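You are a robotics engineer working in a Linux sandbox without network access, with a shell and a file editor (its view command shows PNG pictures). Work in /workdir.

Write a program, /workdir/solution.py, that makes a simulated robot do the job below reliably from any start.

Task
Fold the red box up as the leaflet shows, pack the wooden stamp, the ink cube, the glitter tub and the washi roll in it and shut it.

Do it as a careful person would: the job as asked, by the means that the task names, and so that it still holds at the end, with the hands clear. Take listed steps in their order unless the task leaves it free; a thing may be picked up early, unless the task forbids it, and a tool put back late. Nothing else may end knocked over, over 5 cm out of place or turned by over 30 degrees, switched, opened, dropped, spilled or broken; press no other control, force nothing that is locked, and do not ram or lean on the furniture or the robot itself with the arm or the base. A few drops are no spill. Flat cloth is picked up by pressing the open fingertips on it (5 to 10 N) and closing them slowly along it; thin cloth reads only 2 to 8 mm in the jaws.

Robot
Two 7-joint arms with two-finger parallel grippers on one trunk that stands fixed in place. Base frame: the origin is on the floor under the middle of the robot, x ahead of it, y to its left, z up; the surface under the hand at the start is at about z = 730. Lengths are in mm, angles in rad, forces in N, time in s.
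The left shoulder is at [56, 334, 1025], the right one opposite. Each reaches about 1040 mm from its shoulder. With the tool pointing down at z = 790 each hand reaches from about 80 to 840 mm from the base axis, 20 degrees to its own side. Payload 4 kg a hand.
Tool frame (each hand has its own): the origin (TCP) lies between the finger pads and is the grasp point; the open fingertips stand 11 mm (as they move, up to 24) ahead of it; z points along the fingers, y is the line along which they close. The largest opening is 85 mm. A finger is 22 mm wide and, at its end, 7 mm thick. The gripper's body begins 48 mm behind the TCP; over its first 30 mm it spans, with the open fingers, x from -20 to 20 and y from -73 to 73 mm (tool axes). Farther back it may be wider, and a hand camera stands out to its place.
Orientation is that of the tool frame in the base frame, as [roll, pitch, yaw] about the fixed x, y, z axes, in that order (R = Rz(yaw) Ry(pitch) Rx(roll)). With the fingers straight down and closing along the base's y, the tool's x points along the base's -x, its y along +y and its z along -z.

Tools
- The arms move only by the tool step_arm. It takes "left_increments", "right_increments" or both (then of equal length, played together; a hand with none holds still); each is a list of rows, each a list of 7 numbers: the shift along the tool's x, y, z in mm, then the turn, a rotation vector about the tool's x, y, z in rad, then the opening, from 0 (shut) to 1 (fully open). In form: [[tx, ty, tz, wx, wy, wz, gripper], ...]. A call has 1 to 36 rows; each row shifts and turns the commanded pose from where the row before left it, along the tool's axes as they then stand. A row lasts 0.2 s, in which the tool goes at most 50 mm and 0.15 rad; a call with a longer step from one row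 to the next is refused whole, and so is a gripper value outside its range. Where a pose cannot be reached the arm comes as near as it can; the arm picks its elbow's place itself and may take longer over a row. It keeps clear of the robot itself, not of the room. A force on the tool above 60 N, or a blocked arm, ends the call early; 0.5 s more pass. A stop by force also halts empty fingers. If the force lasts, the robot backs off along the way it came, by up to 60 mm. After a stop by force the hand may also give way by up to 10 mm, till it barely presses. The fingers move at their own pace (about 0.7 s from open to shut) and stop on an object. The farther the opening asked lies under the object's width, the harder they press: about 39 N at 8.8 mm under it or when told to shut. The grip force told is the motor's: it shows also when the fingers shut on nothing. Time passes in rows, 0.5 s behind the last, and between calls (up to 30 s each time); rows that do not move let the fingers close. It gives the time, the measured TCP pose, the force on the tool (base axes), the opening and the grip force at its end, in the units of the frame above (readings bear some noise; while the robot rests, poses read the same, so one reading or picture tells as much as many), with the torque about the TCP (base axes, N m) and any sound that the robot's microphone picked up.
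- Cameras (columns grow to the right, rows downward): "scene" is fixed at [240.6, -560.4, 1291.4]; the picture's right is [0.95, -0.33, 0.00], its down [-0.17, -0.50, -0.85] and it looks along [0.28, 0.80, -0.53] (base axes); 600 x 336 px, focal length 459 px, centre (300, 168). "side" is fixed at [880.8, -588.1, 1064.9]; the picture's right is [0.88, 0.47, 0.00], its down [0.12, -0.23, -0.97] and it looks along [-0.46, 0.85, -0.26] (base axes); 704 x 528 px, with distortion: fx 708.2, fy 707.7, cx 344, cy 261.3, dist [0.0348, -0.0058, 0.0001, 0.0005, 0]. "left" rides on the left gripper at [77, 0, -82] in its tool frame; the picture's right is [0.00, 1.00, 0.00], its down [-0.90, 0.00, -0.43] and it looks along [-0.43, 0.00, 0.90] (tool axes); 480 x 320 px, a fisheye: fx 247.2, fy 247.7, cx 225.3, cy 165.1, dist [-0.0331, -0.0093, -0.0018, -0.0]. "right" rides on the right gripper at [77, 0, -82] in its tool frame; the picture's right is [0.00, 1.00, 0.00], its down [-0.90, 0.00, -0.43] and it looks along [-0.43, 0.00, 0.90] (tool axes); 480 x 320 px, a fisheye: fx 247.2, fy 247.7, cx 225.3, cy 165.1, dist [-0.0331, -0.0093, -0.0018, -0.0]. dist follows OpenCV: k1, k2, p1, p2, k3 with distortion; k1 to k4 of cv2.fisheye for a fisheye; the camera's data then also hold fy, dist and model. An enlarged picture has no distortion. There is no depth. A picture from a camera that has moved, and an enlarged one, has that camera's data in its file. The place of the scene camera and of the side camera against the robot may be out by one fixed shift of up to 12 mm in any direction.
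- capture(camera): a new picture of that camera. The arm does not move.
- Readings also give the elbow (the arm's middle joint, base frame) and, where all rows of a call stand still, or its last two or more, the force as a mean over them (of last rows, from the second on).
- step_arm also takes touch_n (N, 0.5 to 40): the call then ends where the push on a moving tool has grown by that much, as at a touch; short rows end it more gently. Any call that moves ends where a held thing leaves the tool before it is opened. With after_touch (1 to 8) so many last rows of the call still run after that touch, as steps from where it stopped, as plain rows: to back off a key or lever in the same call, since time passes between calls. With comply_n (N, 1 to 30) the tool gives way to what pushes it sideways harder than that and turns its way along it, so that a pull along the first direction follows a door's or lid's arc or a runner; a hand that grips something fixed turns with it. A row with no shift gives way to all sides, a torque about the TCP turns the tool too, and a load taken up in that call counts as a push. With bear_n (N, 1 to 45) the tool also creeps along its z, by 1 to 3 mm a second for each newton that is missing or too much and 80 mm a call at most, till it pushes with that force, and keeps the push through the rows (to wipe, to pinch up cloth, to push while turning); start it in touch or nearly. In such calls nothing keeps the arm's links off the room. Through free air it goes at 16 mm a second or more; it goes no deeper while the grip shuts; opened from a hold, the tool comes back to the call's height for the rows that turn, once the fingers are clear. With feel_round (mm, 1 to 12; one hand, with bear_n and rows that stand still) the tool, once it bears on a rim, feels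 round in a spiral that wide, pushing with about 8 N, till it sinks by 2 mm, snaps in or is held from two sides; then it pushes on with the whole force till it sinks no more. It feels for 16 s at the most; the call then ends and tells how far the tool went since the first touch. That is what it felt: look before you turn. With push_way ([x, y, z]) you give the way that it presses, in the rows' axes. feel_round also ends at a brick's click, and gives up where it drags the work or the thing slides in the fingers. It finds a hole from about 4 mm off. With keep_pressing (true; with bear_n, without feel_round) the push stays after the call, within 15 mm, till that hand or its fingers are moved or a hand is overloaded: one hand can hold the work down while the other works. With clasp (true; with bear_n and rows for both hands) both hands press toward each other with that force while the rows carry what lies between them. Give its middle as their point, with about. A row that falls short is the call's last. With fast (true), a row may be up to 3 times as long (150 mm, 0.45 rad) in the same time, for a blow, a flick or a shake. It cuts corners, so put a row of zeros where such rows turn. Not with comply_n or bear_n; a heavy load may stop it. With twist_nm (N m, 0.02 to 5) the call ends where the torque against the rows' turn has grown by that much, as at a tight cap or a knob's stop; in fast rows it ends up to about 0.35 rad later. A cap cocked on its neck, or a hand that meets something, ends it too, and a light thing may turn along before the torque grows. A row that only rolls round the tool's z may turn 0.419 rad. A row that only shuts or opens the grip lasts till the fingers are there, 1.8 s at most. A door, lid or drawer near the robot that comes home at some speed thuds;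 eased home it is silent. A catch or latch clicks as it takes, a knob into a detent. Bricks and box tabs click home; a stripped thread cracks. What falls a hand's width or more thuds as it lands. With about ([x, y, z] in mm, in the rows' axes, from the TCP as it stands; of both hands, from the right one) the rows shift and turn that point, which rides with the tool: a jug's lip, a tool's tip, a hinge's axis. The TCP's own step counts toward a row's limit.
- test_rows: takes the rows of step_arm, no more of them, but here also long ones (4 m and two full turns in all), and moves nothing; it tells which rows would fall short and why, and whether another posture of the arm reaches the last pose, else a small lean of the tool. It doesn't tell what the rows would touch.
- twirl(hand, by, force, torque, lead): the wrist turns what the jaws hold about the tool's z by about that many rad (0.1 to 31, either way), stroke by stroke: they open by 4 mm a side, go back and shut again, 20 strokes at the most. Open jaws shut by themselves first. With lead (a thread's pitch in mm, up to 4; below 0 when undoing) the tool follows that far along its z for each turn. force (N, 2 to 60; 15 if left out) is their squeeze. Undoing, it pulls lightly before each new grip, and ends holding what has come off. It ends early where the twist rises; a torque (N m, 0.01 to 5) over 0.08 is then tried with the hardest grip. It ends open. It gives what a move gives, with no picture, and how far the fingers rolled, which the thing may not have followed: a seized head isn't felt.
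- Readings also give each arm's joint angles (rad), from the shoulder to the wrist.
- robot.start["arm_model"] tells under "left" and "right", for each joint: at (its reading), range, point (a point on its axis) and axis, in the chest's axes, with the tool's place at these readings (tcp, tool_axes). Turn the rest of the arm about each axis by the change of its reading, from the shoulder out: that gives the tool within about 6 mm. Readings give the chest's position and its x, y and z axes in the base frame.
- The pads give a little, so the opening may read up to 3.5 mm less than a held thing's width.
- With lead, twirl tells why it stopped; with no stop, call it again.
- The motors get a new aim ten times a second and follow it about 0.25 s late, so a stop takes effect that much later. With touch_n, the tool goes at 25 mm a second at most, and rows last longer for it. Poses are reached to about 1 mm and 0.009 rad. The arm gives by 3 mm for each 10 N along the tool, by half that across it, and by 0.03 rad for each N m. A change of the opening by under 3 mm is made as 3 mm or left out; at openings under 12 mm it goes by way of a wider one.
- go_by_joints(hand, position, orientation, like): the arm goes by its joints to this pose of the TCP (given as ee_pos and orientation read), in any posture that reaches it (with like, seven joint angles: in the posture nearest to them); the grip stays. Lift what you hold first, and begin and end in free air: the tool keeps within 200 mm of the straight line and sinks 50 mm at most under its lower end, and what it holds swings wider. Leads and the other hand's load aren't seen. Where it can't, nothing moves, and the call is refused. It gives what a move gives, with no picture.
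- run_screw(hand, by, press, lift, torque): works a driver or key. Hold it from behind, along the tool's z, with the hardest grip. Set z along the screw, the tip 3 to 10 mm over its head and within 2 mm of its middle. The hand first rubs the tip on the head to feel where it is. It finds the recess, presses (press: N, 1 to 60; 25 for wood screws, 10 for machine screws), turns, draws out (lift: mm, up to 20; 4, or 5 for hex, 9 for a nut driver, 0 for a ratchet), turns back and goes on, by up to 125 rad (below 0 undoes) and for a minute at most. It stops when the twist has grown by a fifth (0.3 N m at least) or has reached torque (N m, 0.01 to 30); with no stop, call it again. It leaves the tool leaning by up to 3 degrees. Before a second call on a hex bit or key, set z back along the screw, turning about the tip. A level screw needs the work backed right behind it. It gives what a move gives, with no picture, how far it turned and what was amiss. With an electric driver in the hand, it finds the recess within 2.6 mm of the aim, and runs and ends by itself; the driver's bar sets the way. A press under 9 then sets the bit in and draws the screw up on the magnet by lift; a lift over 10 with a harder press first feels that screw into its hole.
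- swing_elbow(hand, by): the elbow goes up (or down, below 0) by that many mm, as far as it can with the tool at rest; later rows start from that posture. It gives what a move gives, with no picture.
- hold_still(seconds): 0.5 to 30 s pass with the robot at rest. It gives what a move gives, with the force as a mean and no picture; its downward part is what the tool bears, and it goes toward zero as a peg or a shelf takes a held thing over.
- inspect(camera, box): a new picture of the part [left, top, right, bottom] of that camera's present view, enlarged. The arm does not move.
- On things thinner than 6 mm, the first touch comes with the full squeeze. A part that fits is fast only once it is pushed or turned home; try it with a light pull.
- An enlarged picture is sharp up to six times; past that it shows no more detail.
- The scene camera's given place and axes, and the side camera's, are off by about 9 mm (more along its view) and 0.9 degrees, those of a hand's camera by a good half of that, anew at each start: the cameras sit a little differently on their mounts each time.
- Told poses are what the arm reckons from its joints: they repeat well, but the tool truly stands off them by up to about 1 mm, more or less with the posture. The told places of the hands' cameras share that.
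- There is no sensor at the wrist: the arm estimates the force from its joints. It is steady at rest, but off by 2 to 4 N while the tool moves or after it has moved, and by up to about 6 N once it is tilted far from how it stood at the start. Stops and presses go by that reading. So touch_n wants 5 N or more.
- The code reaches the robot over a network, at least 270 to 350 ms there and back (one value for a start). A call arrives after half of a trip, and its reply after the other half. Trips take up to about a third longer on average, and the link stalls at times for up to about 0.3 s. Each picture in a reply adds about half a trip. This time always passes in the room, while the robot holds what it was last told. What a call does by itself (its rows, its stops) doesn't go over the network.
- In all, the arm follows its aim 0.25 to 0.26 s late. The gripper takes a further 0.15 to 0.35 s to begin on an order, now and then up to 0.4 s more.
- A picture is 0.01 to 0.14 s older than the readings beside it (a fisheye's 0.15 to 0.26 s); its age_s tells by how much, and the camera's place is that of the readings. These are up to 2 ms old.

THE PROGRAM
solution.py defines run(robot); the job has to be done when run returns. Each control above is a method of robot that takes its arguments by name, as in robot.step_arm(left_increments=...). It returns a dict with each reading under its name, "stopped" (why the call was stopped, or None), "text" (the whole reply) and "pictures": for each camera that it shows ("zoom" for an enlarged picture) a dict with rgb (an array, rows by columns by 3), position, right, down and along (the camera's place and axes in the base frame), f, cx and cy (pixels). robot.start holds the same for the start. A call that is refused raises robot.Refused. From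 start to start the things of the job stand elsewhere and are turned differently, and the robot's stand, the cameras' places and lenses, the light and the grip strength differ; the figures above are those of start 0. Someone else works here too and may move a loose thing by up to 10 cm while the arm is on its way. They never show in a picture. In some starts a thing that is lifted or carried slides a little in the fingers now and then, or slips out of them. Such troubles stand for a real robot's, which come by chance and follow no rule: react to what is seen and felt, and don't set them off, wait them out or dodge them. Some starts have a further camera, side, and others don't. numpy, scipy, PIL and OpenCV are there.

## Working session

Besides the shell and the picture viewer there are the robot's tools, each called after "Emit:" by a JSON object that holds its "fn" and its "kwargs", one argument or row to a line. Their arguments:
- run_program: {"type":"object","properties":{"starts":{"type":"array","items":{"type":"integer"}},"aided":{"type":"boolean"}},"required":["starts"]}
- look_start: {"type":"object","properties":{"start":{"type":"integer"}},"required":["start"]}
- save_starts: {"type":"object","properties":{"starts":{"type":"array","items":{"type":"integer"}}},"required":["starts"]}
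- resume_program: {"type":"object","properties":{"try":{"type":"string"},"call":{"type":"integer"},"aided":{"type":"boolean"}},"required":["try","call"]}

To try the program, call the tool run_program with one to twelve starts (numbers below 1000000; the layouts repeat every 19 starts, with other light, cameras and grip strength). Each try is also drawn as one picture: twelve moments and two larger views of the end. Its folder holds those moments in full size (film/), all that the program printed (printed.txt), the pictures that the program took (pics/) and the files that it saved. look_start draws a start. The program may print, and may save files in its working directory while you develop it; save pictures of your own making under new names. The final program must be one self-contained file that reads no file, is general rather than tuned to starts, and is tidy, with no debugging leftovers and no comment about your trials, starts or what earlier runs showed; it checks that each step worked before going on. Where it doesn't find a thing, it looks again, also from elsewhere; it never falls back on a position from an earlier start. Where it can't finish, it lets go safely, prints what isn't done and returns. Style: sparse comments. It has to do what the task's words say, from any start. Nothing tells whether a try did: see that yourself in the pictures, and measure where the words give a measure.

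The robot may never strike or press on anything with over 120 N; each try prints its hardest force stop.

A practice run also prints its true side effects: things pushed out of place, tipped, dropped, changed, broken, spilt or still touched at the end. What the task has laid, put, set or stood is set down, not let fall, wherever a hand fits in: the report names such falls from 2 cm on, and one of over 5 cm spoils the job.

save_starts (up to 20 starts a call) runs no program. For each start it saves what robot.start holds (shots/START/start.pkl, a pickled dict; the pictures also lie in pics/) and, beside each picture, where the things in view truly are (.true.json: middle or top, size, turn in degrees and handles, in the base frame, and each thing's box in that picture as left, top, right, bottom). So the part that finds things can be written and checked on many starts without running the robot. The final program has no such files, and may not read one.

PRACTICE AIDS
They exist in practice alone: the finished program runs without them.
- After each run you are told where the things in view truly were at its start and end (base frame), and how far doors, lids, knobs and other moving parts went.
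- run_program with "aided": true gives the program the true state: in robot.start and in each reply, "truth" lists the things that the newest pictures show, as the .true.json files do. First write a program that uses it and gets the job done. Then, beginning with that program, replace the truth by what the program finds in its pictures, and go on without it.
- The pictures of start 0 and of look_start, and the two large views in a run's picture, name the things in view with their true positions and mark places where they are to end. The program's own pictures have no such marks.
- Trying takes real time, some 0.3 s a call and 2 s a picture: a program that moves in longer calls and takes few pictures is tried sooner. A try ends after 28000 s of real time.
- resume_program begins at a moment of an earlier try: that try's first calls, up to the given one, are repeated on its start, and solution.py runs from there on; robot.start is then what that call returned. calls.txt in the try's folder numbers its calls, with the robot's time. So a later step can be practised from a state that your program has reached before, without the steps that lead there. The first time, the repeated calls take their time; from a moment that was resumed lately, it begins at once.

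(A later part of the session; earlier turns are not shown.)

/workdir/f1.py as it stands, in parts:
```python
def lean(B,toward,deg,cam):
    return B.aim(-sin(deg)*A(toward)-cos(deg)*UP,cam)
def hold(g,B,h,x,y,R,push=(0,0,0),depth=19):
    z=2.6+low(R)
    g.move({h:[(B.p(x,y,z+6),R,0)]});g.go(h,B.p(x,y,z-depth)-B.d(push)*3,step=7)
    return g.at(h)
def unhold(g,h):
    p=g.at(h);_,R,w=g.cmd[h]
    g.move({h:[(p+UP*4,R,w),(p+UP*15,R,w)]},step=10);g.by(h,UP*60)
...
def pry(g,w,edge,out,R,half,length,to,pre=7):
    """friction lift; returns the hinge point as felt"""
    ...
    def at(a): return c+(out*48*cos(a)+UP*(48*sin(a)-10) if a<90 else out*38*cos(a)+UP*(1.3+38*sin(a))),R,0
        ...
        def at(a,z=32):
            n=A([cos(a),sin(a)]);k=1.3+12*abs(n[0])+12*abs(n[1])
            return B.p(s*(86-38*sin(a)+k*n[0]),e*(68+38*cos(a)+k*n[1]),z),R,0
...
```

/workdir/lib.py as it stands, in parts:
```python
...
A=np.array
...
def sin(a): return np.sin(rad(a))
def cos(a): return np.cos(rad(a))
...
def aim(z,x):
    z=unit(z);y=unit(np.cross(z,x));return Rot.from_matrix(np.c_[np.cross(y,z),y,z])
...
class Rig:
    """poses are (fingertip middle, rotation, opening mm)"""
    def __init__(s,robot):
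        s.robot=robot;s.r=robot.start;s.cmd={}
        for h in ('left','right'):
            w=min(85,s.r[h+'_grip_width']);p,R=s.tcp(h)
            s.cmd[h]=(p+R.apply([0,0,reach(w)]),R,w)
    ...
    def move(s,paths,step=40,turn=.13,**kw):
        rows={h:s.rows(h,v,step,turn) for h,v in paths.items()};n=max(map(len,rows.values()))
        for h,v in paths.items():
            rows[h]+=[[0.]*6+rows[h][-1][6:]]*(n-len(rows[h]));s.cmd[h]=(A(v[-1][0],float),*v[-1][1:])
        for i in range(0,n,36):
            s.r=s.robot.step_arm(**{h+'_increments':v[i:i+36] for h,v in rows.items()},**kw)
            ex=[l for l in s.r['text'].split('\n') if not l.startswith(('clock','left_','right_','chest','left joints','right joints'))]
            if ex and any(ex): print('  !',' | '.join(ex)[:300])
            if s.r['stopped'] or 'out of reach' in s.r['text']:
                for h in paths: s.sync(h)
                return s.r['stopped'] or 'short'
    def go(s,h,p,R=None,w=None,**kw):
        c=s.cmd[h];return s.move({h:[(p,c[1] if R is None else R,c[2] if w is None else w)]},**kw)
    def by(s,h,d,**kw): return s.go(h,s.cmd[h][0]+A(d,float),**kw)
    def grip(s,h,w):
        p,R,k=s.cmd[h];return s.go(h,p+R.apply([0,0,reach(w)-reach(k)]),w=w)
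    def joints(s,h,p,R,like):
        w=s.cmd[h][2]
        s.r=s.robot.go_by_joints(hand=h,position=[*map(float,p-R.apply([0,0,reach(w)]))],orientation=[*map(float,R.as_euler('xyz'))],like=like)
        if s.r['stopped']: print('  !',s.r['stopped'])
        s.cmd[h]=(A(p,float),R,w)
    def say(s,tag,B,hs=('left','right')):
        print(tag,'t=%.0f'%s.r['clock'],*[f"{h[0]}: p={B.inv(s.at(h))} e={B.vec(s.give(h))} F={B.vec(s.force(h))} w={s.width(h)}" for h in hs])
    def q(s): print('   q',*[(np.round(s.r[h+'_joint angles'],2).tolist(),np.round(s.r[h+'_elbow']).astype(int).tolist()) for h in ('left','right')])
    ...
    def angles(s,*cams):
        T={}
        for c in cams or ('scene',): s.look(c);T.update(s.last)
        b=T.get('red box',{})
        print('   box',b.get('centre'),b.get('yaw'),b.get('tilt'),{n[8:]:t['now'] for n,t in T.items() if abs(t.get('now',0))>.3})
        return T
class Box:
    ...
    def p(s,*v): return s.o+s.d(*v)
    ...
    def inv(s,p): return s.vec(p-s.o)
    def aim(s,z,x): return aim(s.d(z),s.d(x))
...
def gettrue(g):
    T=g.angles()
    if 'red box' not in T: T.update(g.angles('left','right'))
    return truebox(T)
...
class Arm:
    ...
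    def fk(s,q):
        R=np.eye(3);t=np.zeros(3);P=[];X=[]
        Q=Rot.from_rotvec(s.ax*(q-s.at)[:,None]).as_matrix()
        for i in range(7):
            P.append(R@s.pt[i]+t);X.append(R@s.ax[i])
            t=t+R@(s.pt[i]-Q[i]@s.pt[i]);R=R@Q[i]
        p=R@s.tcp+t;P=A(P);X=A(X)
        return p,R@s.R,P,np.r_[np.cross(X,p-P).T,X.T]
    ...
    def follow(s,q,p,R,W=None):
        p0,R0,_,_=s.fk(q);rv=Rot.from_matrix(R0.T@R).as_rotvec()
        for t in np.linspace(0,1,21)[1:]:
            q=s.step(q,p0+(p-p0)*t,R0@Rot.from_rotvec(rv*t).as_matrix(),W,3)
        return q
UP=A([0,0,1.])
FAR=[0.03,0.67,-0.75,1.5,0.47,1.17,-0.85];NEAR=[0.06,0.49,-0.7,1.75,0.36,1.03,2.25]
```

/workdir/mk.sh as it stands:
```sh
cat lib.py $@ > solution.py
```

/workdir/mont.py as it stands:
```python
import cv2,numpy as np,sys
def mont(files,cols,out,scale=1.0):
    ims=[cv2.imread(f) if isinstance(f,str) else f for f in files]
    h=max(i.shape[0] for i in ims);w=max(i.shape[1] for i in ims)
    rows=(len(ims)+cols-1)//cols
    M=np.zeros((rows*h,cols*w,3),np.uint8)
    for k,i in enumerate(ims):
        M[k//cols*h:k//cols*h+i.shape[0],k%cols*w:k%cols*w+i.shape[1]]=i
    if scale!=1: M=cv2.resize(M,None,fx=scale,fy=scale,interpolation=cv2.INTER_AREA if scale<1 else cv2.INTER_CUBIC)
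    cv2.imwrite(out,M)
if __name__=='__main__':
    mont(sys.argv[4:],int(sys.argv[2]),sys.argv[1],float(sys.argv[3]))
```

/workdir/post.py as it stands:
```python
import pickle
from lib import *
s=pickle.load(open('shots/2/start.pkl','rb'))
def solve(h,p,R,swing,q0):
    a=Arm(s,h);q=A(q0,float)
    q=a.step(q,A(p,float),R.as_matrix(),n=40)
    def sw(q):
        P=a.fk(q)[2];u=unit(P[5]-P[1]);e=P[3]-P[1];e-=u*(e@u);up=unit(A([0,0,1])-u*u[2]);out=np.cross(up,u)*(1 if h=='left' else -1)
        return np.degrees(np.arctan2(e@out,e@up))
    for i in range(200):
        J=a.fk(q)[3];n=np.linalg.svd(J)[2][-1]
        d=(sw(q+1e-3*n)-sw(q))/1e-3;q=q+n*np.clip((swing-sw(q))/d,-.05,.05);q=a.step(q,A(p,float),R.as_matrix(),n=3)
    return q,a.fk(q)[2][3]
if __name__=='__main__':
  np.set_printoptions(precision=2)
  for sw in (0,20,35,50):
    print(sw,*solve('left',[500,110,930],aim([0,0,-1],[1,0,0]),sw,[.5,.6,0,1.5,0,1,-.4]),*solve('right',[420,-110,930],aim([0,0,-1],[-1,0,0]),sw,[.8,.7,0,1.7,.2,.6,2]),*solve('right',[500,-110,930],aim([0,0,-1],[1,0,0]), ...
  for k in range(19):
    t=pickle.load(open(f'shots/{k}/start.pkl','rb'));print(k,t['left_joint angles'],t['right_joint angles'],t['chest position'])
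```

```bash
cd /workdir && head -32 runs/016_start2/printed.txt | cut -c1-200; python3 mont.py v/a.png 2 1 runs/016_start2/film/10* runs/016_start2/film/11*
```

```text
drag t=20 l: p=[ -3.4 -51.8   4. ] e=[-3.4 -1.8  6. ] F=[-4.8 -3.8 11.8] w=0.0 r: p=[ -2.4 175.8   3.5] e=[-2.4 -4.2  5.5] F=[-2.5 -5.8  9.3] w=0.0
   box [460.0, 6.0, 732.0] 179.0 0 {}
hold t=26 l: p=[-37.7  -0.4   5.9] e=[-2.7 -0.4 20. ] F=[ 6.6 -7.6 37.8] w=0.0 r: p=[148.6   0.7  90. ] e=[0.6 0.7 0. ] F=[-2.7 -1.6  0.1] w=0.0
   pre 7.4 [-11.3   0.5   5.8] -1.6
   pried [-5.2 -4.5 15.8]
pry t=33 l: p=[-41.2   1.5   6. ] e=[-6.2  1.5 20.1] F=[-0.1 -3.4 32.9] w=0.0 r: p=[96.1  0.9 48.5] e=[1.7 0.9 6.8] F=[ 5.1  4.6 15.8] w=0.0
   box [464.0, 4.0, 731.0] 179.0 0 {'right side': 82.8}
   box [464.0, 4.0, 731.0] 179.0 0 {'right side': 37.9}
over t=40 l: p=[-41.3   1.5   6. ] e=[-6.3  1.5 20.1] F=[-0.  -3.  32.8] w=0.0 r: p=[62.5 -0.2 29.1] e=[ 0.7 -0.2  3.4] F=[ 2.3 -0.4  6.6] w=0.0
   box [464.0, 4.0, 731.0] 179.0 0 {'right side': 136.2, 'right front ear': -3.1, 'right back ear': -3.1}
   box [464.0, 4.0, 732.0] 179.0 0 {'right side': 81.2, 'right front ear': -0.9, 'right back ear': -0.9}
hold t=63 l: p=[-147.9    0.3   90.1] e=[0.1 0.3 0.1] F=[-1.   0.1  0.9] w=0.0 r: p=[37.   0.5  4.8] e=[ 2.   0.5 19. ] F=[ 9.1  9.1 37.4] w=0.0
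   pre 9.5 [15.3 -4.2  0.6] 0.5
   pried [ 5.  -0.7  0.8]
pry t=70 l: p=[-96.8  -0.3  41.7] e=[-0.4 -0.3 -0. ] F=[-5.   0.6  0.8] w=0.0 r: p=[36.7 -0.1  4.7] e=[ 1.7 -0.1 18.9] F=[ 8.6  8.3 37.3] w=0.0
   box [465.0, 5.0, 731.0] 179.0 0 {'left side': 87.2, 'right side': 81.2, 'right back ear': -0.9, 'right front ear': -0.9}
   box [465.0, 5.0, 731.0] 179.0 0 {'right side': 81.2, 'left side': 43.4, 'right back ear': -0.9, 'right front ear': -0.9}
over t=76 l: p=[-68.   -0.5  29.4] e=[-4.1 -0.5  3.6] F=[-8.6 -0.8  3.7] w=0.0 r: p=[36.3 -0.5  4.9] e=[ 1.3 -0.5 19. ] F=[ 8.3  7.8 37.4] w=0.0
   box [465.0, 5.0, 731.0] 179.0 0 {'left side': 136.6, 'right side': 81.2, 'left back ear': -3.7, 'left front ear': -3.7, 'right back ear': -0.9, 'right front ear': -0.9}
   box [465.0, 6.0, 732.0] 179.0 0 {'right side': 81.2, 'left side': 81.7, 'right back ear': -0.9, 'right front ear': -0.9, 'left back ear': -0.8, 'left front ear': -0.8}
   q ([-0.04, 0.61, -0.76, 1.69, 0.48, 1.03, -0.86], [299, 348, 1371]) ([1.18, 0.74, 1.2, 1.74, -0.74, 1.2, 0.21], [178, -65, 1330])
hold t=105 l: p=[ -1.1 -24.7   4.3] e=[-1.1  0.3 13.1] F=[ 6.8 -5.8 29.8] w=0.0 r: p=[ 99.5 110.   89.3] e=[-0.5  0.  -0.7] F=[-1.2 -2.6 -0.3] w=0.0
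ear t=110 l: p=[ -2.1 -24.6   4.4] e=[-2.1  0.4 13.2] F=[ 6.1 -5.2 28.9] w=0.0 r: p=[47.3 51.4 31.5] e=[-0.4  0.8 -0.5] F=[-3.4 -0.2 -0.8] w=0.0
   box [467.0, 5.0, 731.0] 180.0 0 {'right back ear': 134.9, 'right side': 79.6, 'left side': 81.6, 'left front ear': -0.8, 'right front ear': -0.9, 'left back ear': -0.8}
ear t=123 l: p=[ -1.3 -28.2   4.3] e=[-1.3 -3.2 13.1] F=[  6.6 -10.3  29.9] w=0.0 r: p=[-47.1  50.3  31.6] e=[ 0.6 -0.3 -0.4] F=[-0.9 -0.4  0.4] w=0.0
   box [466.0, 10.0, 731.0] 179.0 0 {'left back ear': 126.9, 'front wall': 0.9, 'left side': 79.9, 'right side': 76.1, 'left front ear': -0.7, 'right front ear': -0.9, 'right back ear': 77.4}
   box [466.0, 9.0, 732.0] 179.0 0 {'left back ear': 72.7, 'front wall': 0.9, 'left side': 77.3, 'right side': 76.1, 'left front ear': -0.7, 'right front ear': -0.9, 'right back ear': 77.4}
hold t=139 l: p=[  99.9 -109.3   89.9] e=[-0.1  0.7 -0.1] F=[-0.8  0.8  0.2] w=0.0 r: p=[-0.7 25.5  3.5] e=[-0.7  0.5 12.4] F=[ 5.3  0.6 26.7] w=0.0
ear t=144 l: p=[ 47.5 -50.1  31.3] e=[-0.1  0.5 -0.7] F=[ 0.2 -1.2  0.5] w=0.0 r: p=[-1.2 25.3  3.5] e=[-1.2  0.3 12.4] F=[ 4.9  0.2 26.7] w=0.0
   box [467.0, 10.0, 731.0] 179.0 0 {'right front ear': 132.8, 'right side': 80.1, 'right back ear': 77.4, 'left back ear': 72.7, 'left side': 77.3, 'left front ear': -0.7}
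ear t=158 l: p=[-48.  -50.5  31.2] e=[-0.4  0.1 -0.8] F=[-0.4 -0.9  1.1] w=0.0 r: p=[-2.  24.9  3.3] e=[-2.  -0.1 12.2] F=[ 3.7 -0.3 26.3] w=0.0
   box [467.0, 10.0, 731.0] 180.0 0 {'left front ear': 132.0, 'left side': 80.3, 'left back ear': 72.7, 'right back ear': 77.4, 'right side': 76.9, 'right front ear': 76.0}
```

View /workdir/v/a.png

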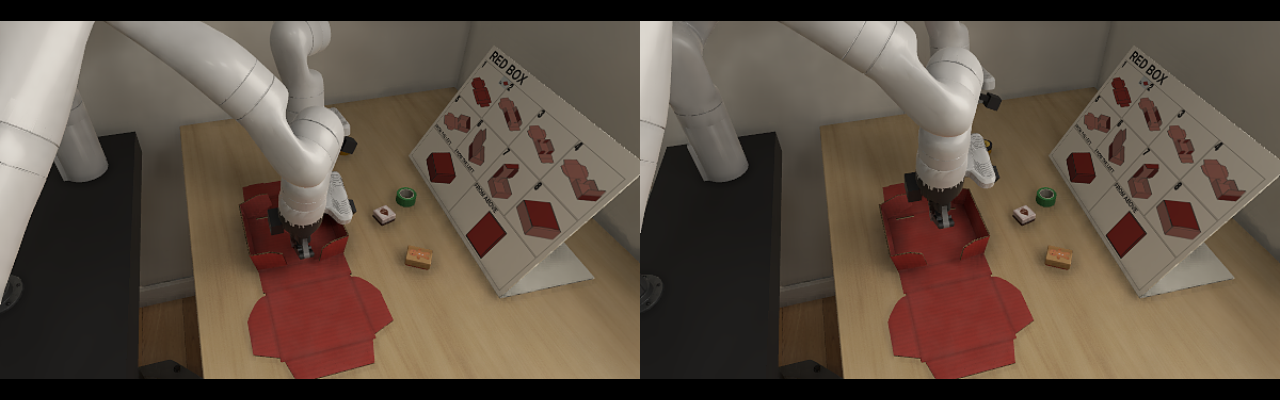

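```bash
cd /workdir && cat > f2.py <<'EOF'
def fold_front(g,B):
    w,h='left','right';out=B.d(0,-1,0)
    R=B.aim(-UP,[-1,0,0]);RH=lean(B,[0,1,0],22,[-1,0,0])
    g.move({w:[(B.p(0,-186,90),R,0)],h:[(B.p(0,35,90),RH,0)]})
    h0=hold(g,B,h,0,35,RH,[0,1,0]);g.say('hold',B)
    hinge=pry(g,w,B.p(0,-172,0),out,R,7.5,49,135);g.say('pry',B);g.angles()
    g.r=g.robot.hold_still(seconds=3)
    c=hinge+out*7.5
    g.move({w:[(c+out*r*cos(a)+UP*r*sin(a),R,0) for a,r in ((120,42),(100,44),(80,48),(60,58),(50,85))]});g.angles()
    d=(g.at(h)-h0)*[1,1,0];print(d,B.inv(hinge));B=Box(*(B.o+d)[:2],B.yaw,B.m)
    def fork(y,z,l,k): return B.p(0,y+cos(l)*k/2,z+sin(l)*k/2),lean(B,[0,-1,0],l,[-1,0,0]),k
    g.move({w:[fork(-190,50,45,32),fork(-190,6.5,45,32)]})
    g.move({w:[fork(-125,6,45,32)]},step=10);g.say('in',B);g.angles('scene')
    def arc(a): return fork(-71.5-44*cos(a)-1.3*sin(a),max(6,1.3+44*sin(a)-1.3*cos(a)),np.interp(a,[0,40,90],[45,45,10]),32)
    for a0,a1 in ((5,25),(25,60),(60,90)):
        g.move({w:[arc(a) for a in np.linspace(a0,a1,6)]},step=6);g.say(str(a1),B);g.angles()
    for z,l,k in ((28,0,32),(20,0,18),(15,0,0)):
        g.move({w:[fork(-72.3,z,l,k) if k else (B.p(0,-68,z),R,0)]},step=4);g.say(str(k),B);g.angles()
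    g.grip(w,25);g.angles();g.by(w,UP*90);unhold(g,h)
EOF
cat > e.py <<'EOF'
def run(robot):
    g=Rig(robot)
    for h in g.cmd: g.cmd[h]=(*g.cmd[h][:2],0)
    g.joints('right',A([468,-110,900.]),aim([0,0,-1],[1,0,0]),FAR)
    B=gettrue(g)
    fold_front(g,B);B=gettrue(g);g.q()
EOF
sh mk.sh f1.py f2.py e.py
```

```text
(no output)
```

Emit:
{"fn": "resume_program", "kwargs": {
  "try": "016_start2",
  "call": 73,
  "aided": true
}}

```text
start 2: the program ran to its end; ended at 225 s after 33 calls; force stops 0; side effects: none; picture: runs/017_start2/film.png
truly, at the start (base frame, mm): red box middle [473.0, 32.0, 732.0], turned 177.0 degrees; wooden stamp middle [677.0, -115.0, 740.0], turned 57.0 degrees; red box inside top [473.0, 30.0, 733.0], turned 177.0 degrees; ink cube middle [658.0, 8.0, 739.0], turned -166.0 degrees; glitter tub middle [653.0, 254.0, 741.0], turned 74.0 degrees; washi roll middle [725.0, 47.0, 740.0], turned 58.0 degrees; red box left lid wing middle [558.0, -162.0, 731.0], turned to 0.0 degrees (shut 90.0, open 0.0); red box lid middle [463.0, -154.0, 731.0], turned to 0.1 degrees (shut 90.0, open 0.0); red box lid flap middle [459.0, -240.0, 731.0], turned to -0.0 degrees (shut 90.0, open 0.0); red box back wall middle [468.0, -64.0, 732.0], turned to -0.1 degrees (shut 90.0, open 0.0); red box left back ear middle [573.0, -69.0, 732.0], turned to -0.0 degrees (shut 90.0, open 0.0); red box right lid wing middle [368.0, -153.0, 731.0], turned to 0.0 degrees (shut 90.0, open 0.0); red box inner wall middle [480.0, 182.0, 732.0], turned to 0.0 degrees (shut 90.0, open 0.0); red box wall top middle [479.0, 155.0, 732.0], turned to 0.0 degrees (shut 90.0, open 0.0); red box front wall middle [477.0, 127.0, 732.0], turned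 to -0.0 degrees (shut 90.0, open 0.0); red box right back ear middle [363.0, -58.0, 732.0], turned to -0.0 degrees (shut 90.0, open 0.0)
truly, at the end (base frame, mm): red box middle [470.0, 9.0, 732.0], turned 180.0 degrees; wooden stamp middle [677.0, -115.0, 740.0], turned 57.0 degrees; red box inside top [470.0, 7.0, 733.0], turned 180.0 degrees; ink cube middle [658.0, 8.0, 739.0], turned -166.0 degrees; glitter tub middle [653.0, 254.0, 741.0], turned 74.0 degrees; washi roll middle [725.0, 47.0, 740.0], turned 58.0 degrees; red box right front ear middle [410.0, 84.0, 761.0], turned to 75.9 degrees (shut 90.0, open 0.0); red box left front ear middle [528.0, 84.0, 761.0], turned to 76.1 degrees (shut 90.0, open 0.0); red box left back ear middle [531.0, -67.0, 760.0], turned to 72.6 degrees (shut 90.0, open 0.0); red box right back ear middle [408.0, -65.0, 761.0], turned to 77.4 degrees (shut 90.0, open 0.0); red box inner wall middle [470.0, 140.0, 756.0], turned to 72.2 degrees (shut 90.0, open 0.0); red box front wall middle [470.0, 105.0, 732.0], turned to 0.8 degrees (shut 90.0, open 0.0); red box left side middle [556.0, 9.0, 755.0], turned to 78.0 degrees (shut 90.0, open 0.0); red box back wall middle [469.0, -87.0, 731.0], turned to -0.0 degrees (shut 90.0, open 0.0); red box wall top middle [470.0, 132.0, 733.0], turned to 5.4 degrees (shut 90.0, open 0.0); red box right side middle [383.0, 9.0, 755.0], turned to 76.9 degrees (shut 90.0, open 0.0)
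truly, parts that move: red box left lid wing turns from 90 (shut) to 0 (open) degrees: 0 at the start, 0 to 0.1 on the way, 0.1 at the end; red box lid turns from 90 (shut) to 0 (open) degrees: 0.1 at the start, -0.3 to 0.1 on the way, -0.2 at the end; red box lid flap turns from 90 (shut) to 0 (open) degrees: -0 at the start, -0 to -0 on the way, 0 at the end; red box back wall turns from 90 (shut) to 0 (open) degrees: -0.1 at the start, -0.1 to 0.2 on the way, -0 at the end; red box left back ear turns from 90 (shut) to 0 (open) degrees: -0 at the start, -6.5 to 127.2 on the way, 72.6 at the end; red box right lid wing turns from 90 (shut) to 0 (open) degrees: 0 at the start, 0 to 0 on the way, 0 at the end; red box inner wall turns from 90 (shut) to 0 (open) degrees: 0 at the start, 0 to 126.5 on the way, 72.2 at the end; red box wall top turns from 90 (shut) to 0 (open) degrees: 0 at the start, 0 to 14.6 on the way, 5.4 at the end
9 r: p=[-1.7 29.4  5.1] e=[-3.1 -3.8 18.7] F=[-2.  -2.9 -1.2] w=0.0
   box [470.0, 9.0, 732.0] 180.0 0 {'inner wall': 72.2, 'left back ear': 72.6, 'right back ear': 77.4, 'front wall': 0.8, 'right front ear': 75.9, 'wall top': 5.4, 'left front ear': 76.1, 'left side': 78.0, 'right side': 76.9}
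  ! hardest press of base, trunk or arm so far: 139 N | stops so far: 5
32 t=213 l: p=[ -0.3 -56.2  27.9] e=[-0.3  0.1 -0.1] F=[-0.2  0.2  0.5] w=31.9 r: p=[-1.8 29.2  5.1] e=[-3.2 -4.  18.7] F=[-2.  -3.  -1.2] w=0.0
   box [470.0, 9.0, 732.0] 180.0 0 {'front wall': 0.8, 'left front ear': 76.1, 'right front ear': 75.9, 'left back ear': 72.6, 'right back ear': 77.4, 'inner wall': 72.2, 'wall top': 5.4, 'left side': 78.0, 'right side': 76.9}
  ! hardest press of base, trunk or arm so far: 139 N | stops so far: 5
18 t=215 l: p=[  0.3 -63.3  19.9] e=[ 0.3  0.  -0.1] F=[-0.   1.4  1.4] w=18.0 r: p=[-1.8 29.2  5.2] e=[-3.2 -4.  18.8] F=[-2.1 -2.9 -1.1] w=0.0
   box [470.0, 9.0, 732.0] 180.0 0 {'front wall': 0.8, 'right front ear': 75.9, 'left front ear': 76.1, 'inner wall': 72.2, 'wall top': 5.4, 'left back ear': 72.6, 'right back ear': 77.4, 'left side': 78.0, 'right side': 76.9}
  ! hardest press of base, trunk or arm so far: 139 N | stops so far: 5
0 t=217 l: p=[ -0.2 -68.   15.1] e=[-0.2 -0.   0.1] F=[0.1 2.2 0.2] w=0.0 r: p=[-1.8 29.2  5.1] e=[-3.2 -4.  18.7] F=[-2.1 -3.  -1.2] w=0.0
   box [470.0, 9.0, 732.0] 180.0 0 {'front wall': 0.8, 'left front ear': 76.1, 'right front ear': 75.9, 'inner wall': 72.2, 'wall top': 5.4, 'left back ear': 72.6, 'right back ear': 77.4, 'left side': 78.0, 'right side': 76.9}
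  ! hardest press of base, trunk or arm so far: 139 N | stops so far: 5
   box [470.0, 9.0, 732.0] 180.0 0 {'front wall': 0.8, 'left front ear': 76.1, 'right front ear': 75.9, 'inner wall': 72.2, 'wall top': 5.4, 'left back ear': 72.6, 'right back ear': 77.4, 'left side': 78.0, 'right side': 76.9}
  ! hardest press of base, trunk or arm so far: 139 N | stops so far: 5
  ! hardest press of base, trunk or arm so far: 139 N | stops so far: 5
  ! hardest press of base, trunk or arm so far: 139 N | stops so far: 5
   box [470.0, 9.0, 732.0] 180.0 0 {'right front ear': 75.9, 'left front ear': 76.1, 'left back ear': 72.6, 'right back ear': 77.4, 'inner wall': 72.2, 'front wall': 0.8, 'left side': 78.0, 'wall top': 5.4, 'right side': 76.9}
   q ([0.39, 0.63, -0.24, 1.66, 0.18, 0.89, -0.7], [289, 241, 1366]) ([-0.05, 0.75, -0.74, 1.78, 0.24, 0.56, -0.68], [342, -351, 1336])
```

```bash
cd /workdir && head -30 runs/017_start2/printed.txt | cut -c1-330; tail -36 runs/017_start2/calls.txt | tr '\n' ';'
```

```text
   box [468.0, 9.0, 732.0] 180.0 0 {'left front ear': 76.3, 'left side': 78.0, 'right front ear': 76.0, 'left back ear': 72.7, 'right back ear': 77.4}
hold t=180 l: p=[   0.7 -185.    91.1] e=[0.7 1.  1.1] F=[-0.2 -0.2  0.2] w=0.0 r: p=[-0.5 33.3  3.4] e=[-0.5  1.3 17. ] F=[ 6.4  7.9 35.2] w=0.0
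   pre 7.4 [-1.2 11.3  6.7] -1.6
   pried [1.  1.8 2.4]
pry t=190 l: p=[   0.2 -100.2   31.8] e=[ 0.2 -0.3  0.9] F=[-1.  -1.8  2.4] w=0.0 r: p=[-1.5 32.7  3.2] e=[-1.5  0.7 16.8] F=[ 5.5  7.2 34.9] w=0.0
   box [469.0, 11.0, 731.0] 180.0 0 {'inner wall': 125.8, 'front wall': 2.2, 'wall top': 14.3, 'right front ear': 76.0, 'right back ear': 77.4, 'left front ear': 76.2, 'left back ear': 72.7, 'right side': 76.9, 'left side': 78.0}
   box [469.0, 11.0, 731.0] 180.0 0 {'right back ear': 77.4, 'left back ear': 72.7, 'inner wall': 72.3, 'right side': 76.9, 'left side': 78.0, 'wall top': 5.4, 'front wall': 1.0, 'left front ear': 76.2, 'right front ear': 76.0}
[ 1.4  1.1 -0. ] [   0.  -121.4    0. ]
  ! the left upper arm leant on something, up to 143 N | hardest press of base, trunk or arm so far: 139 N | stops so far: 1 | stopped in row 4 (left hand): the arm was blocked (upper arm on something outside); the commanded pose is now the measured one
  ! the left upper arm leant on something, up to 64 N | hardest press of base, trunk or arm so far: 139 N | stops so far: 2 | stopped in row 3 (left hand): the arm was blocked (upper arm on something outside); the commanded pose is now the measured one
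in t=200 l: p=[   4.5 -157.1   67.5] e=[0. 0. 0.] F=[-0.   0.6  0.5] w=31.9 r: p=[-1.7 29.4  4.9] e=[-3.1 -3.8 18.5] F=[-0.4 -2.3  1.3] w=0.0
   box [469.0, 9.0, 731.0] 180.0 0 {'inner wall': 72.2, 'right back ear': 77.4, 'left back ear': 72.6, 'left side': 78.0, 'right side': 76.9, 'wall top': 5.4, 'front wall': 0.9, 'right front ear': 75.9, 'left front ear': 76.2}
  ! the left upper arm leant on something, up to 76 N | hardest press of base, trunk or arm so far: 139 N | stops so far: 3 | stopped in row 3 (left hand): the arm was blocked (upper arm on something outside); the commanded pose is now the measured one
25 t=203 l: p=[   3.2 -142.9   66.8] e=[0. 0. 0.] F=[ 0.8  0.5 -0.5] w=31.9 r: p=[-1.7 28.8  5.4] e=[-3.1 -4.4 19. ] F=[-1.  -1.5 -0.6] w=0.0
   box [469.0, 9.0, 732.0] 180.0 0 {'inner wall': 72.2, 'right back ear': 77.4, 'left back ear': 72.6, 'wall top': 5.4, 'left side': 78.0, 'right side': 76.9, 'front wall': 0.8, 'right front ear': 75.9, 'left front ear': 76.1}
  ! the left upper arm leant on something, up to 81 N | hardest press of base, trunk or arm so far: 139 N | stops so far: 4 | stopped in row 3 (left hand): the arm was blocked (upper arm on something outside); the commanded pose is now the measured one
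60 t=206 l: p=[   2.8 -124.9   68.7] e=[0. 0. 0.] F=[-0.7  0.9 -0.1] w=31.9 r: p=[-1.7 29.4  5.1] e=[-3.1 -3.8 18.7] F=[-1.1 -1.7 -0.5] w=0.0
   box [470.0, 9.0, 732.0] 180.0 0 {'inner wall': 72.2, 'right back ear': 77.4, 'left back ear': 72.6, 'wall top': 5.4, 'left side': 78.0, 'right side': 76.9, 'front wall': 0.8, 'right front ear': 75.9, 'left front ear': 76.1}
  ! the left upper arm leant on something, up to 65 N | hardest press of base, trunk or arm so far: 139 N | stops so far: 5 | stopped in row 8 (left hand): the arm was blocked (upper arm on something outside); the commanded pose is now the measured one
90 t=209 l: p=[  1.4 -82.7  55.8] e=[0. 0. 0.] F=[-1.4  1.1 -0.1] w=31.9 r: p=[-1.7 29.4  5.1] e=[-3.1 -3.8 18.7] F=[-2.  -2.9 -1.2] w=0.0
   box [470.0, 9.0, 732.0] 180.0 0 {'inner wall': 72.2, 'left back ear': 72.6, 'right back ear': 77.4, 'front wall': 0.8, 'right front ear': 75.9, 'wall top': 5.4, 'left front ear': 76.1, 'left side': 78.0, 'right side': 76.9}
  ! hardest press of base, trunk or arm so far: 139 N | stops so far: 5
32 t=213 l: p=[ -0.3 -56.2  27.9] e=[-0.3  0.1 -0.1] F=[-0.2  0.2  0.5] w=31.9 r: p=[-1.8 29.2  5.1] e=[-3.2 -4.  18.7] F=[-2.  -3.  -1.2] w=0.0
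   box [470.0, 9.0, 732.0] 180.0 0 {'front wall': 0.8, 'left front ear': 76.1, 'right front ear': 75.9, 'left back ear': 72.6, 'right back ear': 77.4, 'inner wall': 72.2, 'wall top': 5.4, 'left side': 78.0, 'right side': 76.9}
  ! hardest press of base, trunk or arm so far: 139 N | stops so far: 5
18 t=215 l: p=[  0.3 -63.3  19.9] e=[ 0.3  0.  -0.1] F=[-0.   1.4  1.4] w=18.0 r: p=[-1.8 29.2  5.2] e=[-3.2 -4.  18.8] F=[-2.1 -2.9 -1.1] w=0.0
   box [470.0, 9.0, 732.0] 180.0 0 {'front wall': 0.8, 'right front ear': 75.9, 'left front ear': 76.1, 'inner wall': 72.2, 'wall top': 5.4, 'left back ear': 72.6, 'right back ear': 77.4, 'left side': 78.0, 'right side': 76.9}
  ! hardest press of base, trunk or arm so far: 139 N | stops so far: 5
0 t=217 l: p=[ -0.2 -68.   15.1] e=[-0.2 -0.   0.1] F=[0.1 2.2 0.2] w=0.0 r: p=[-1.8 29.2  5.1] e=[-3.2 -4.  18.7] F=[-2.1 -3.  -1.2] w=0.0
   box [470.0, 9.0, 732.0] 180.0 0 {'front wall': 0.8, 'left front ear': 76.1, 'right front ear': 75.9, 'inner wall': 72.2, 'wall top': 5.4, 'left back ear': 72.6, 'right back ear': 77.4, 'left side': 78.0, 'right side': 76.9}
71 167.5 s step_arm;72 168.8 s step_arm;73 169.2 s capture;74 174.8 s go_by_joints;75 175.2 s capture;76 177.6 s step_arm;77 178.9 s step_arm;78 180.5 s step_arm;79 182.7 s step_arm;80 184.7 s step_arm;81 189.5 s step_arm;82 189.8 s capture;83 193.8 s hold_still;84 195.7 s step_arm;85 196.0 s capture;86 198.0 s step_arm;87 200.1 s step_arm;88 200.4 s capture;89 202.8 s step_arm;90 203.1 s capture;91 205.5 s step_arm;92 205.8 s capture;93 209.2 s step_arm;94 209.5 s capture;95 213.1 s step_arm;96 213.4 s capture;97 215.1 s step_arm;98 215.4 s capture;99 217.0 s step_arm;100 217.3 s capture;101 219.0 s step_arm;102 219.3 s capture;103 221.1 s step_arm;104 222.9 s step_arm;105 224.3 s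 step_arm;106 224.6 s capture;
```

View /workdir/runs/017_start2/film.png

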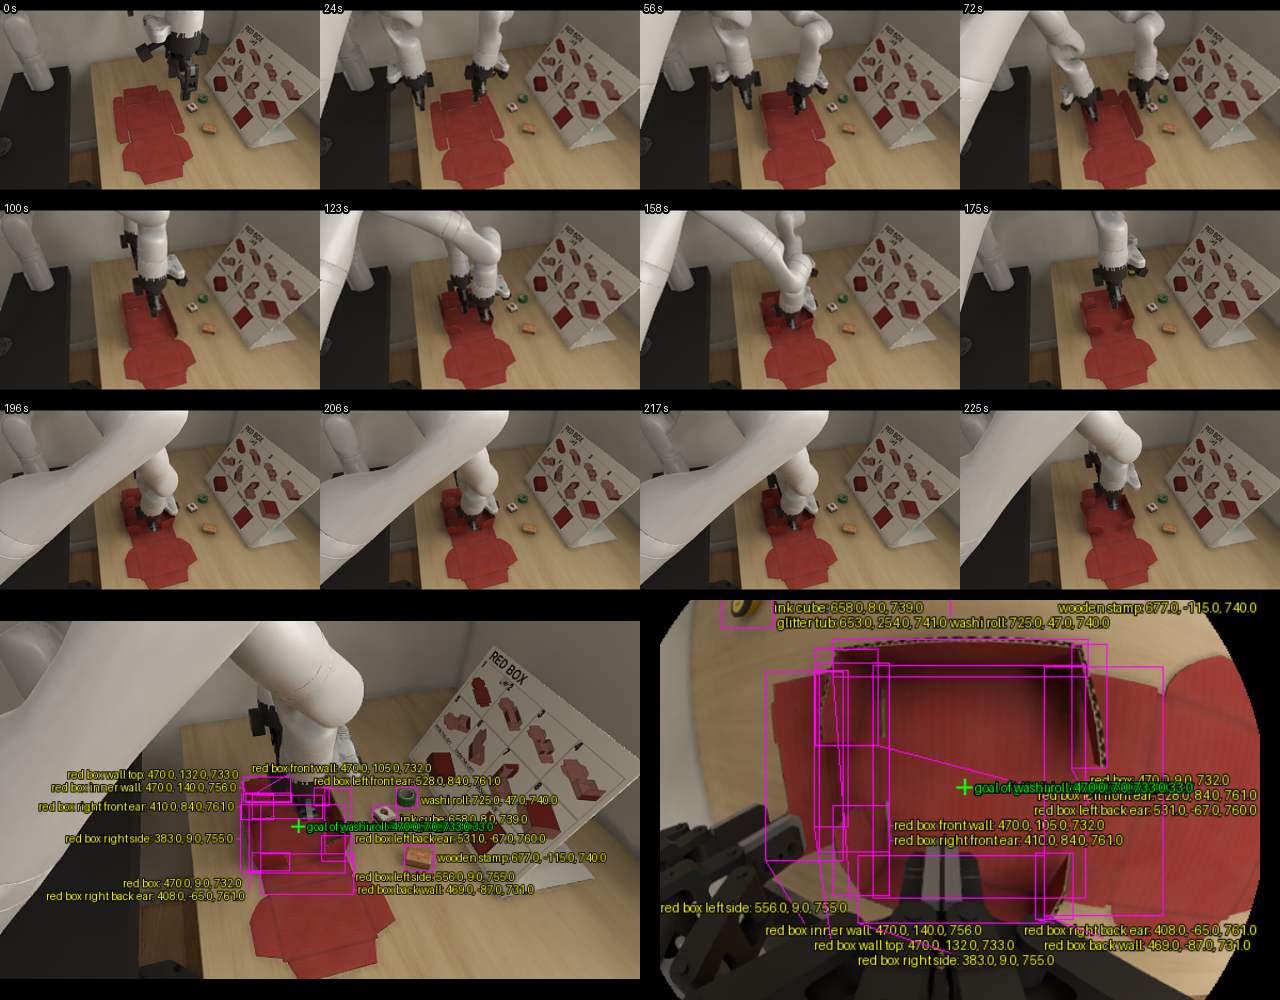

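```bash
cd /workdir && cat > t.py <<'EOF'
from post import *
np.set_printoptions(precision=2)
a=Arm(s,'left')
for y0 in (9,-40):
  B=Box(468,y0,180)
  for sw in (30,0,-15):
    q,_=solve('left',B.p(0,-150,170),B.aim(-UP,[-1,0,0]),sw,[.5,.6,0,1.5,0,1,-.4]);print(y0,sw,q)
    for y,z,l in ((-186,0,0),(-150,60,45),(-150,20,45),(-60,45,10),(-68,15,0)):
        R=B.aim([0,sin(l),-cos(l)],[-1,0,0]);q=a.follow(q,B.p(0,y,z)-R.apply([0,0,23]),R.as_matrix());P=a.fk(q)[2]
        print('   ',y,l,q,P[3].round(),P[5].round())
EOF
python3 t.py
```

```text
9 30 [-0.16  0.64 -0.87  1.72  0.56  1.04 -0.9 ]
    -186 0 [-0.11  0.85 -0.65  1.9   0.82  0.68 -1.05] [ 371.  371. 1304.] [ 468.  195. 1063.]
    -150 45 [-0.85  1.27 -1.19  1.95  0.62  0.56 -0.44] [ 317.  636. 1157.] [ 468.  394. 1025.]
    -150 45 [-0.83  1.33 -1.12  1.95  0.67  0.5  -0.42] [ 329.  636. 1130.] [468. 394. 985.]
    -60 10 [-0.01  0.84 -0.76  1.79  0.64  0.68 -1.03] [ 369.  341. 1310.] [ 468.  127. 1102.]
    -68 0 [ 0.16  0.88 -0.63  1.72  0.7   0.79 -1.14] [ 378.  284. 1296.] [ 468.   77. 1078.]
9 0 [ 0.41  0.47  0.02  1.75 -0.01  0.92 -0.38]
    -186 0 [ 0.33  0.73  0.01  1.92 -0.02  0.5  -0.3 ] [ 327.  246. 1339.] [ 468.  195. 1063.]
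    -150 45 [-0.67  0.99 -0.79  1.96 -0.3   0.5   0.41] [ 329.  553. 1258.] [ 468.  394. 1025.]
    -150 45 [-0.66  1.09 -0.76  1.96 -0.28  0.43  0.45] [ 349.  562. 1223.] [468. 394. 985.]
    -60 10 [ 0.39  0.68 -0.1   1.81 -0.17  0.58 -0.33] [ 308.  234. 1351.] [ 468.  127. 1102.]
    -68 0 [ 0.59  0.76  0.05  1.73 -0.06  0.65 -0.5 ] [ 305.  173. 1329.] [ 468.   77. 1078.]
9 -15 [ 0.76  0.5   0.53  1.76 -0.31  0.96 -0.1 ]
    -186 0 [ 0.57  0.75  0.37  1.93 -0.49  0.55  0.13] [ 306.  180. 1331.] [ 468.  195. 1063.]
    -150 45 [-0.34  0.82 -0.26  1.97 -0.95  0.75  0.98] [ 348.  436. 1313.] [ 468.  394. 1025.]
    -150 45 [-0.35  0.92 -0.27  1.97 -0.99  0.68  1.08] [ 373.  450. 1280.] [468. 394. 985.]
    -60 10 [ 0.64  0.69  0.27  1.82 -0.56  0.66  0.01] [ 278.  174. 1349.] [ 468.  127. 1102.]
    -68 0 [ 0.81  0.79  0.4   1.74 -0.44  0.7  -0.17] [ 271.  117. 1320.] [ 468.   77. 1078.]
-40 30 [-0.02  0.67 -0.83  1.65  0.55  1.07 -0.98]
    -186 0 [ 0.01  0.87 -0.64  1.84  0.78  0.71 -1.1 ] [ 379.  333. 1299.] [ 468.  146. 1063.]
    -150 45 [-0.73  1.24 -1.17  1.97  0.65  0.46 -0.56] [ 350.  600. 1166.] [ 468.  345. 1025.]
    -150 45 [-0.7   1.3  -1.09  1.97  0.7   0.4  -0.54] [ 363.  598. 1141.] [468. 345. 985.]
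    -60 10 [ 0.11  0.86 -0.74  1.7   0.62  0.71 -1.09] [ 376.  303. 1302.] [ 468.   78. 1102.]
    -68 0 [ 0.27  0.91 -0.62  1.61  0.67  0.84 -1.17] [ 381.  248. 1284.] [ 468.   28. 1078.]
-40 0 [ 0.51  0.51  0.02  1.67 -0.01  0.96 -0.48]
    -186 0 [ 0.43  0.75  0.01  1.86 -0.02  0.54 -0.4 ] [ 323.  216. 1333.] [ 468.  146. 1063.]
    -150 45 [-0.58  1.01 -0.83  1.98 -0.28  0.39  0.3 ] [ 352.  530. 1251.] [ 468.  345. 1025.]
    -150 45 [-0.57  1.11 -0.8   1.97 -0.25  0.32  0.34] [ 373.  537. 1215.] [468. 345. 985.]
    -60 10 [ 0.5   0.72 -0.08  1.72 -0.16  0.62 -0.43] [ 306.  203. 1341.] [ 468.   78. 1102.]
    -68 0 [ 0.67  0.8   0.06  1.63 -0.06  0.71 -0.58] [ 301.  146. 1316.] [ 468.   28. 1078.]
-40 -15 [ 0.83  0.54  0.5   1.69 -0.3   0.99 -0.22]
    -186 0 [ 0.66  0.77  0.36  1.87 -0.46  0.59 -0.01] [ 295.  153. 1325.] [ 468.  146. 1063.]
    -150 45 [-0.3   0.84 -0.37  1.99 -0.98  0.63  0.93] [ 356.  426. 1308.] [ 468.  345. 1025.]
    -150 45 [-0.31  0.95 -0.39  1.98 -1.03  0.55  1.03] [ 382.  440. 1272.] [468. 345. 985.]
    -60 10 [ 0.73  0.72  0.27  1.73 -0.54  0.69 -0.11] [ 273.  148. 1339.] [ 468.   78. 1102.]
    -68 0 [ 0.88  0.83  0.4   1.64 -0.43  0.76 -0.28] [ 264.   94. 1307.] [ 468.   28. 1078.]
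```

```bash
cd /workdir && cat >> post.py <<'EOF'
def sweep(h,poses,sws=(-45,-30,-15,0,15)):
    np.set_printoptions(precision=2);a=Arm(s,h)
    for sw in sws:
        p,R=poses[0];q,_=solve(h,p-R.apply([0,0,23]),R,sw,[.5,.6,0,1.5,0,1,-.4]);print(sw,q.round(2).tolist());o=[]
        for p,R in poses:
            q=a.follow(q,p-R.apply([0,0,23]),R.as_matrix());P=a.fk(q)[2];o.append(f'{P[3].round().astype(int)} q6={q[5]:.2f} q7={q[6]:.2f}')
        print('     ',' | '.join(o))
def lean(B,toward,deg,cam): return B.aim(-sin(deg)*A(toward)-cos(deg)*UP,cam)
EOF
cat > t.py <<'EOF'
from post import *
B=Box(468,9,180)
sweep('left',[(B.p(0,y,z),lean(B,[0,-1,0],l,[-1,0,0])) for y,z,l in ((-150,110,45),(-150,20,45),(-60,45,10),(-68,15,0))])
sweep('right',[(B.p(0,y,z),lean(B,[0,1,0],l,[-1,0,0])) for y,z,l in ((35,110,22),(35,0,22))],(-30,-15,0))
EOF
python3 t.py
```

```text
-45 [0.51, 0.94, 1.07, 2.0, -1.38, 1.66, 1.24]
      [ 363  169 1268] q6=1.66 q7=1.24 | [ 409  169 1196] q6=1.62 q7=1.38 | [ 212   -6 1227] q6=1.27 q7=0.55 | [ 195  -35 1186] q6=1.24 q7=0.40
-30 [0.36, 0.8, 0.78, 1.99, -1.29, 1.43, 1.18]
      [ 348  228 1314] q6=1.43 q7=1.18 | [ 404  228 1244] q6=1.38 q7=1.37 | [ 227   48 1289] q6=1.02 q7=0.44 | [ 213    8 1248] q6=1.01 q7=0.28
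-15 [0.14, 0.71, 0.43, 1.98, -1.18, 1.19, 1.1]
      [ 334  298 1343] q6=1.19 q7=1.10 | [ 395  304 1277] q6=1.12 q7=1.32 | [ 249  106 1327] q6=0.82 q7=0.29 | [ 238   56 1291] q6=0.84 q7=0.11
0 [-0.14, 0.68, 0.02, 1.97, -1.03, 0.98, 0.98]
      [ 321  373 1352] q6=0.98 q7=0.98 | [ 382  393 1288] q6=0.85 q7=1.20 | [ 268  152 1344] q6=0.70 q7=0.11 | [ 260   97 1312] q6=0.74 q7=-0.07
15 [-0.42, 0.72, -0.38, 1.96, -0.81, 0.78, 0.78]
      [ 310  448 1342] q6=0.78 q7=0.78 | [ 367  480 1270] q6=0.60 q7=0.97 | [ 284  186 1350] q6=0.64 q7=-0.05 | [ 278  128 1323] q6=0.68 q7=-0.23
-30 [0.96, 0.7, 0.85, 1.83, -1.1, 1.04, 0.44]
      [ 224 -108 1342] q6=1.04 q7=0.44 | [ 280  -79 1280] q6=0.91 q7=0.70
-15 [0.73, 0.61, 0.47, 1.82, -0.89, 0.84, 0.29]
      [ 245 -173 1368] q6=0.84 q7=0.29 | [ 313 -155 1312] q6=0.64 q7=0.58
0 [0.43, 0.58, 0.02, 1.81, -0.59, 0.69, 0.04]
      [ 272 -240 1377] q6=0.69 q7=0.04 | [ 348 -236 1316] q6=0.41 q7=0.25
```

```bash
cd /workdir && sed -i "s/                for h in paths: s.sync(h)/                for h in (s.cmd if s.r['stopped'] else paths): s.sync(h)/" lib.py && sed -i "s/w=min(85,s.r\[h+'_grip_width'\]);p,R=s.tcp(h)/w=min(85,max(0,s.r[h+'_grip_width']));p,R=s.tcp(h)/" lib.py && cat > e.py <<'EOF'
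def run(robot):
    g=Rig(robot);B=Box(469,10.8,180);w,h='left','right';R=B.aim(-UP,[-1,0,0])
    def fork(y,z,l,k): return B.p(0,y+cos(l)*k/2,z+sin(l)*k/2),lean(B,[0,-1,0],l,[-1,0,0]),k
    g.go(w,B.p(0,-160,130),w=32)
    g.joints(w,*fork(-170,110,45,32)[:2],[0.05,0.7,0.3,1.98,-1.13,1.12,1.06]);g.q()
    g.move({w:[fork(-178,50,45,32),fork(-178,7,45,32)]});g.q()
    g.move({w:[fork(-125,6,45,32)]},step=10);g.say('in',B);g.angles('right')
    def arc(a): return fork(-71.5-44*cos(a)-1.3*sin(a),max(6,1.3+44*sin(a)-1.3*cos(a)),np.interp(a,[0,50,90],[45,40,15]),32)
    for a0,a1 in ((5,25),(25,60),(60,90)):
        g.move({w:[arc(a) for a in np.linspace(a0,a1,6)]},step=6);g.say(str(a1),B);g.angles('right')
    for z,l,k in ((28,0,32),(20,0,18),(15,0,0)):
        g.move({w:[fork(-72.3,z,l,k) if k else (B.p(0,-68,z),R,0)]},step=4);g.say(str(k),B);g.angles('right')
    g.grip(w,25);g.angles('right');g.by(w,UP*90);unhold(g,h);g.angles('right','left');g.q()
EOF
sh mk.sh f1.py f2.py e.py
```

```text
(no output)
```

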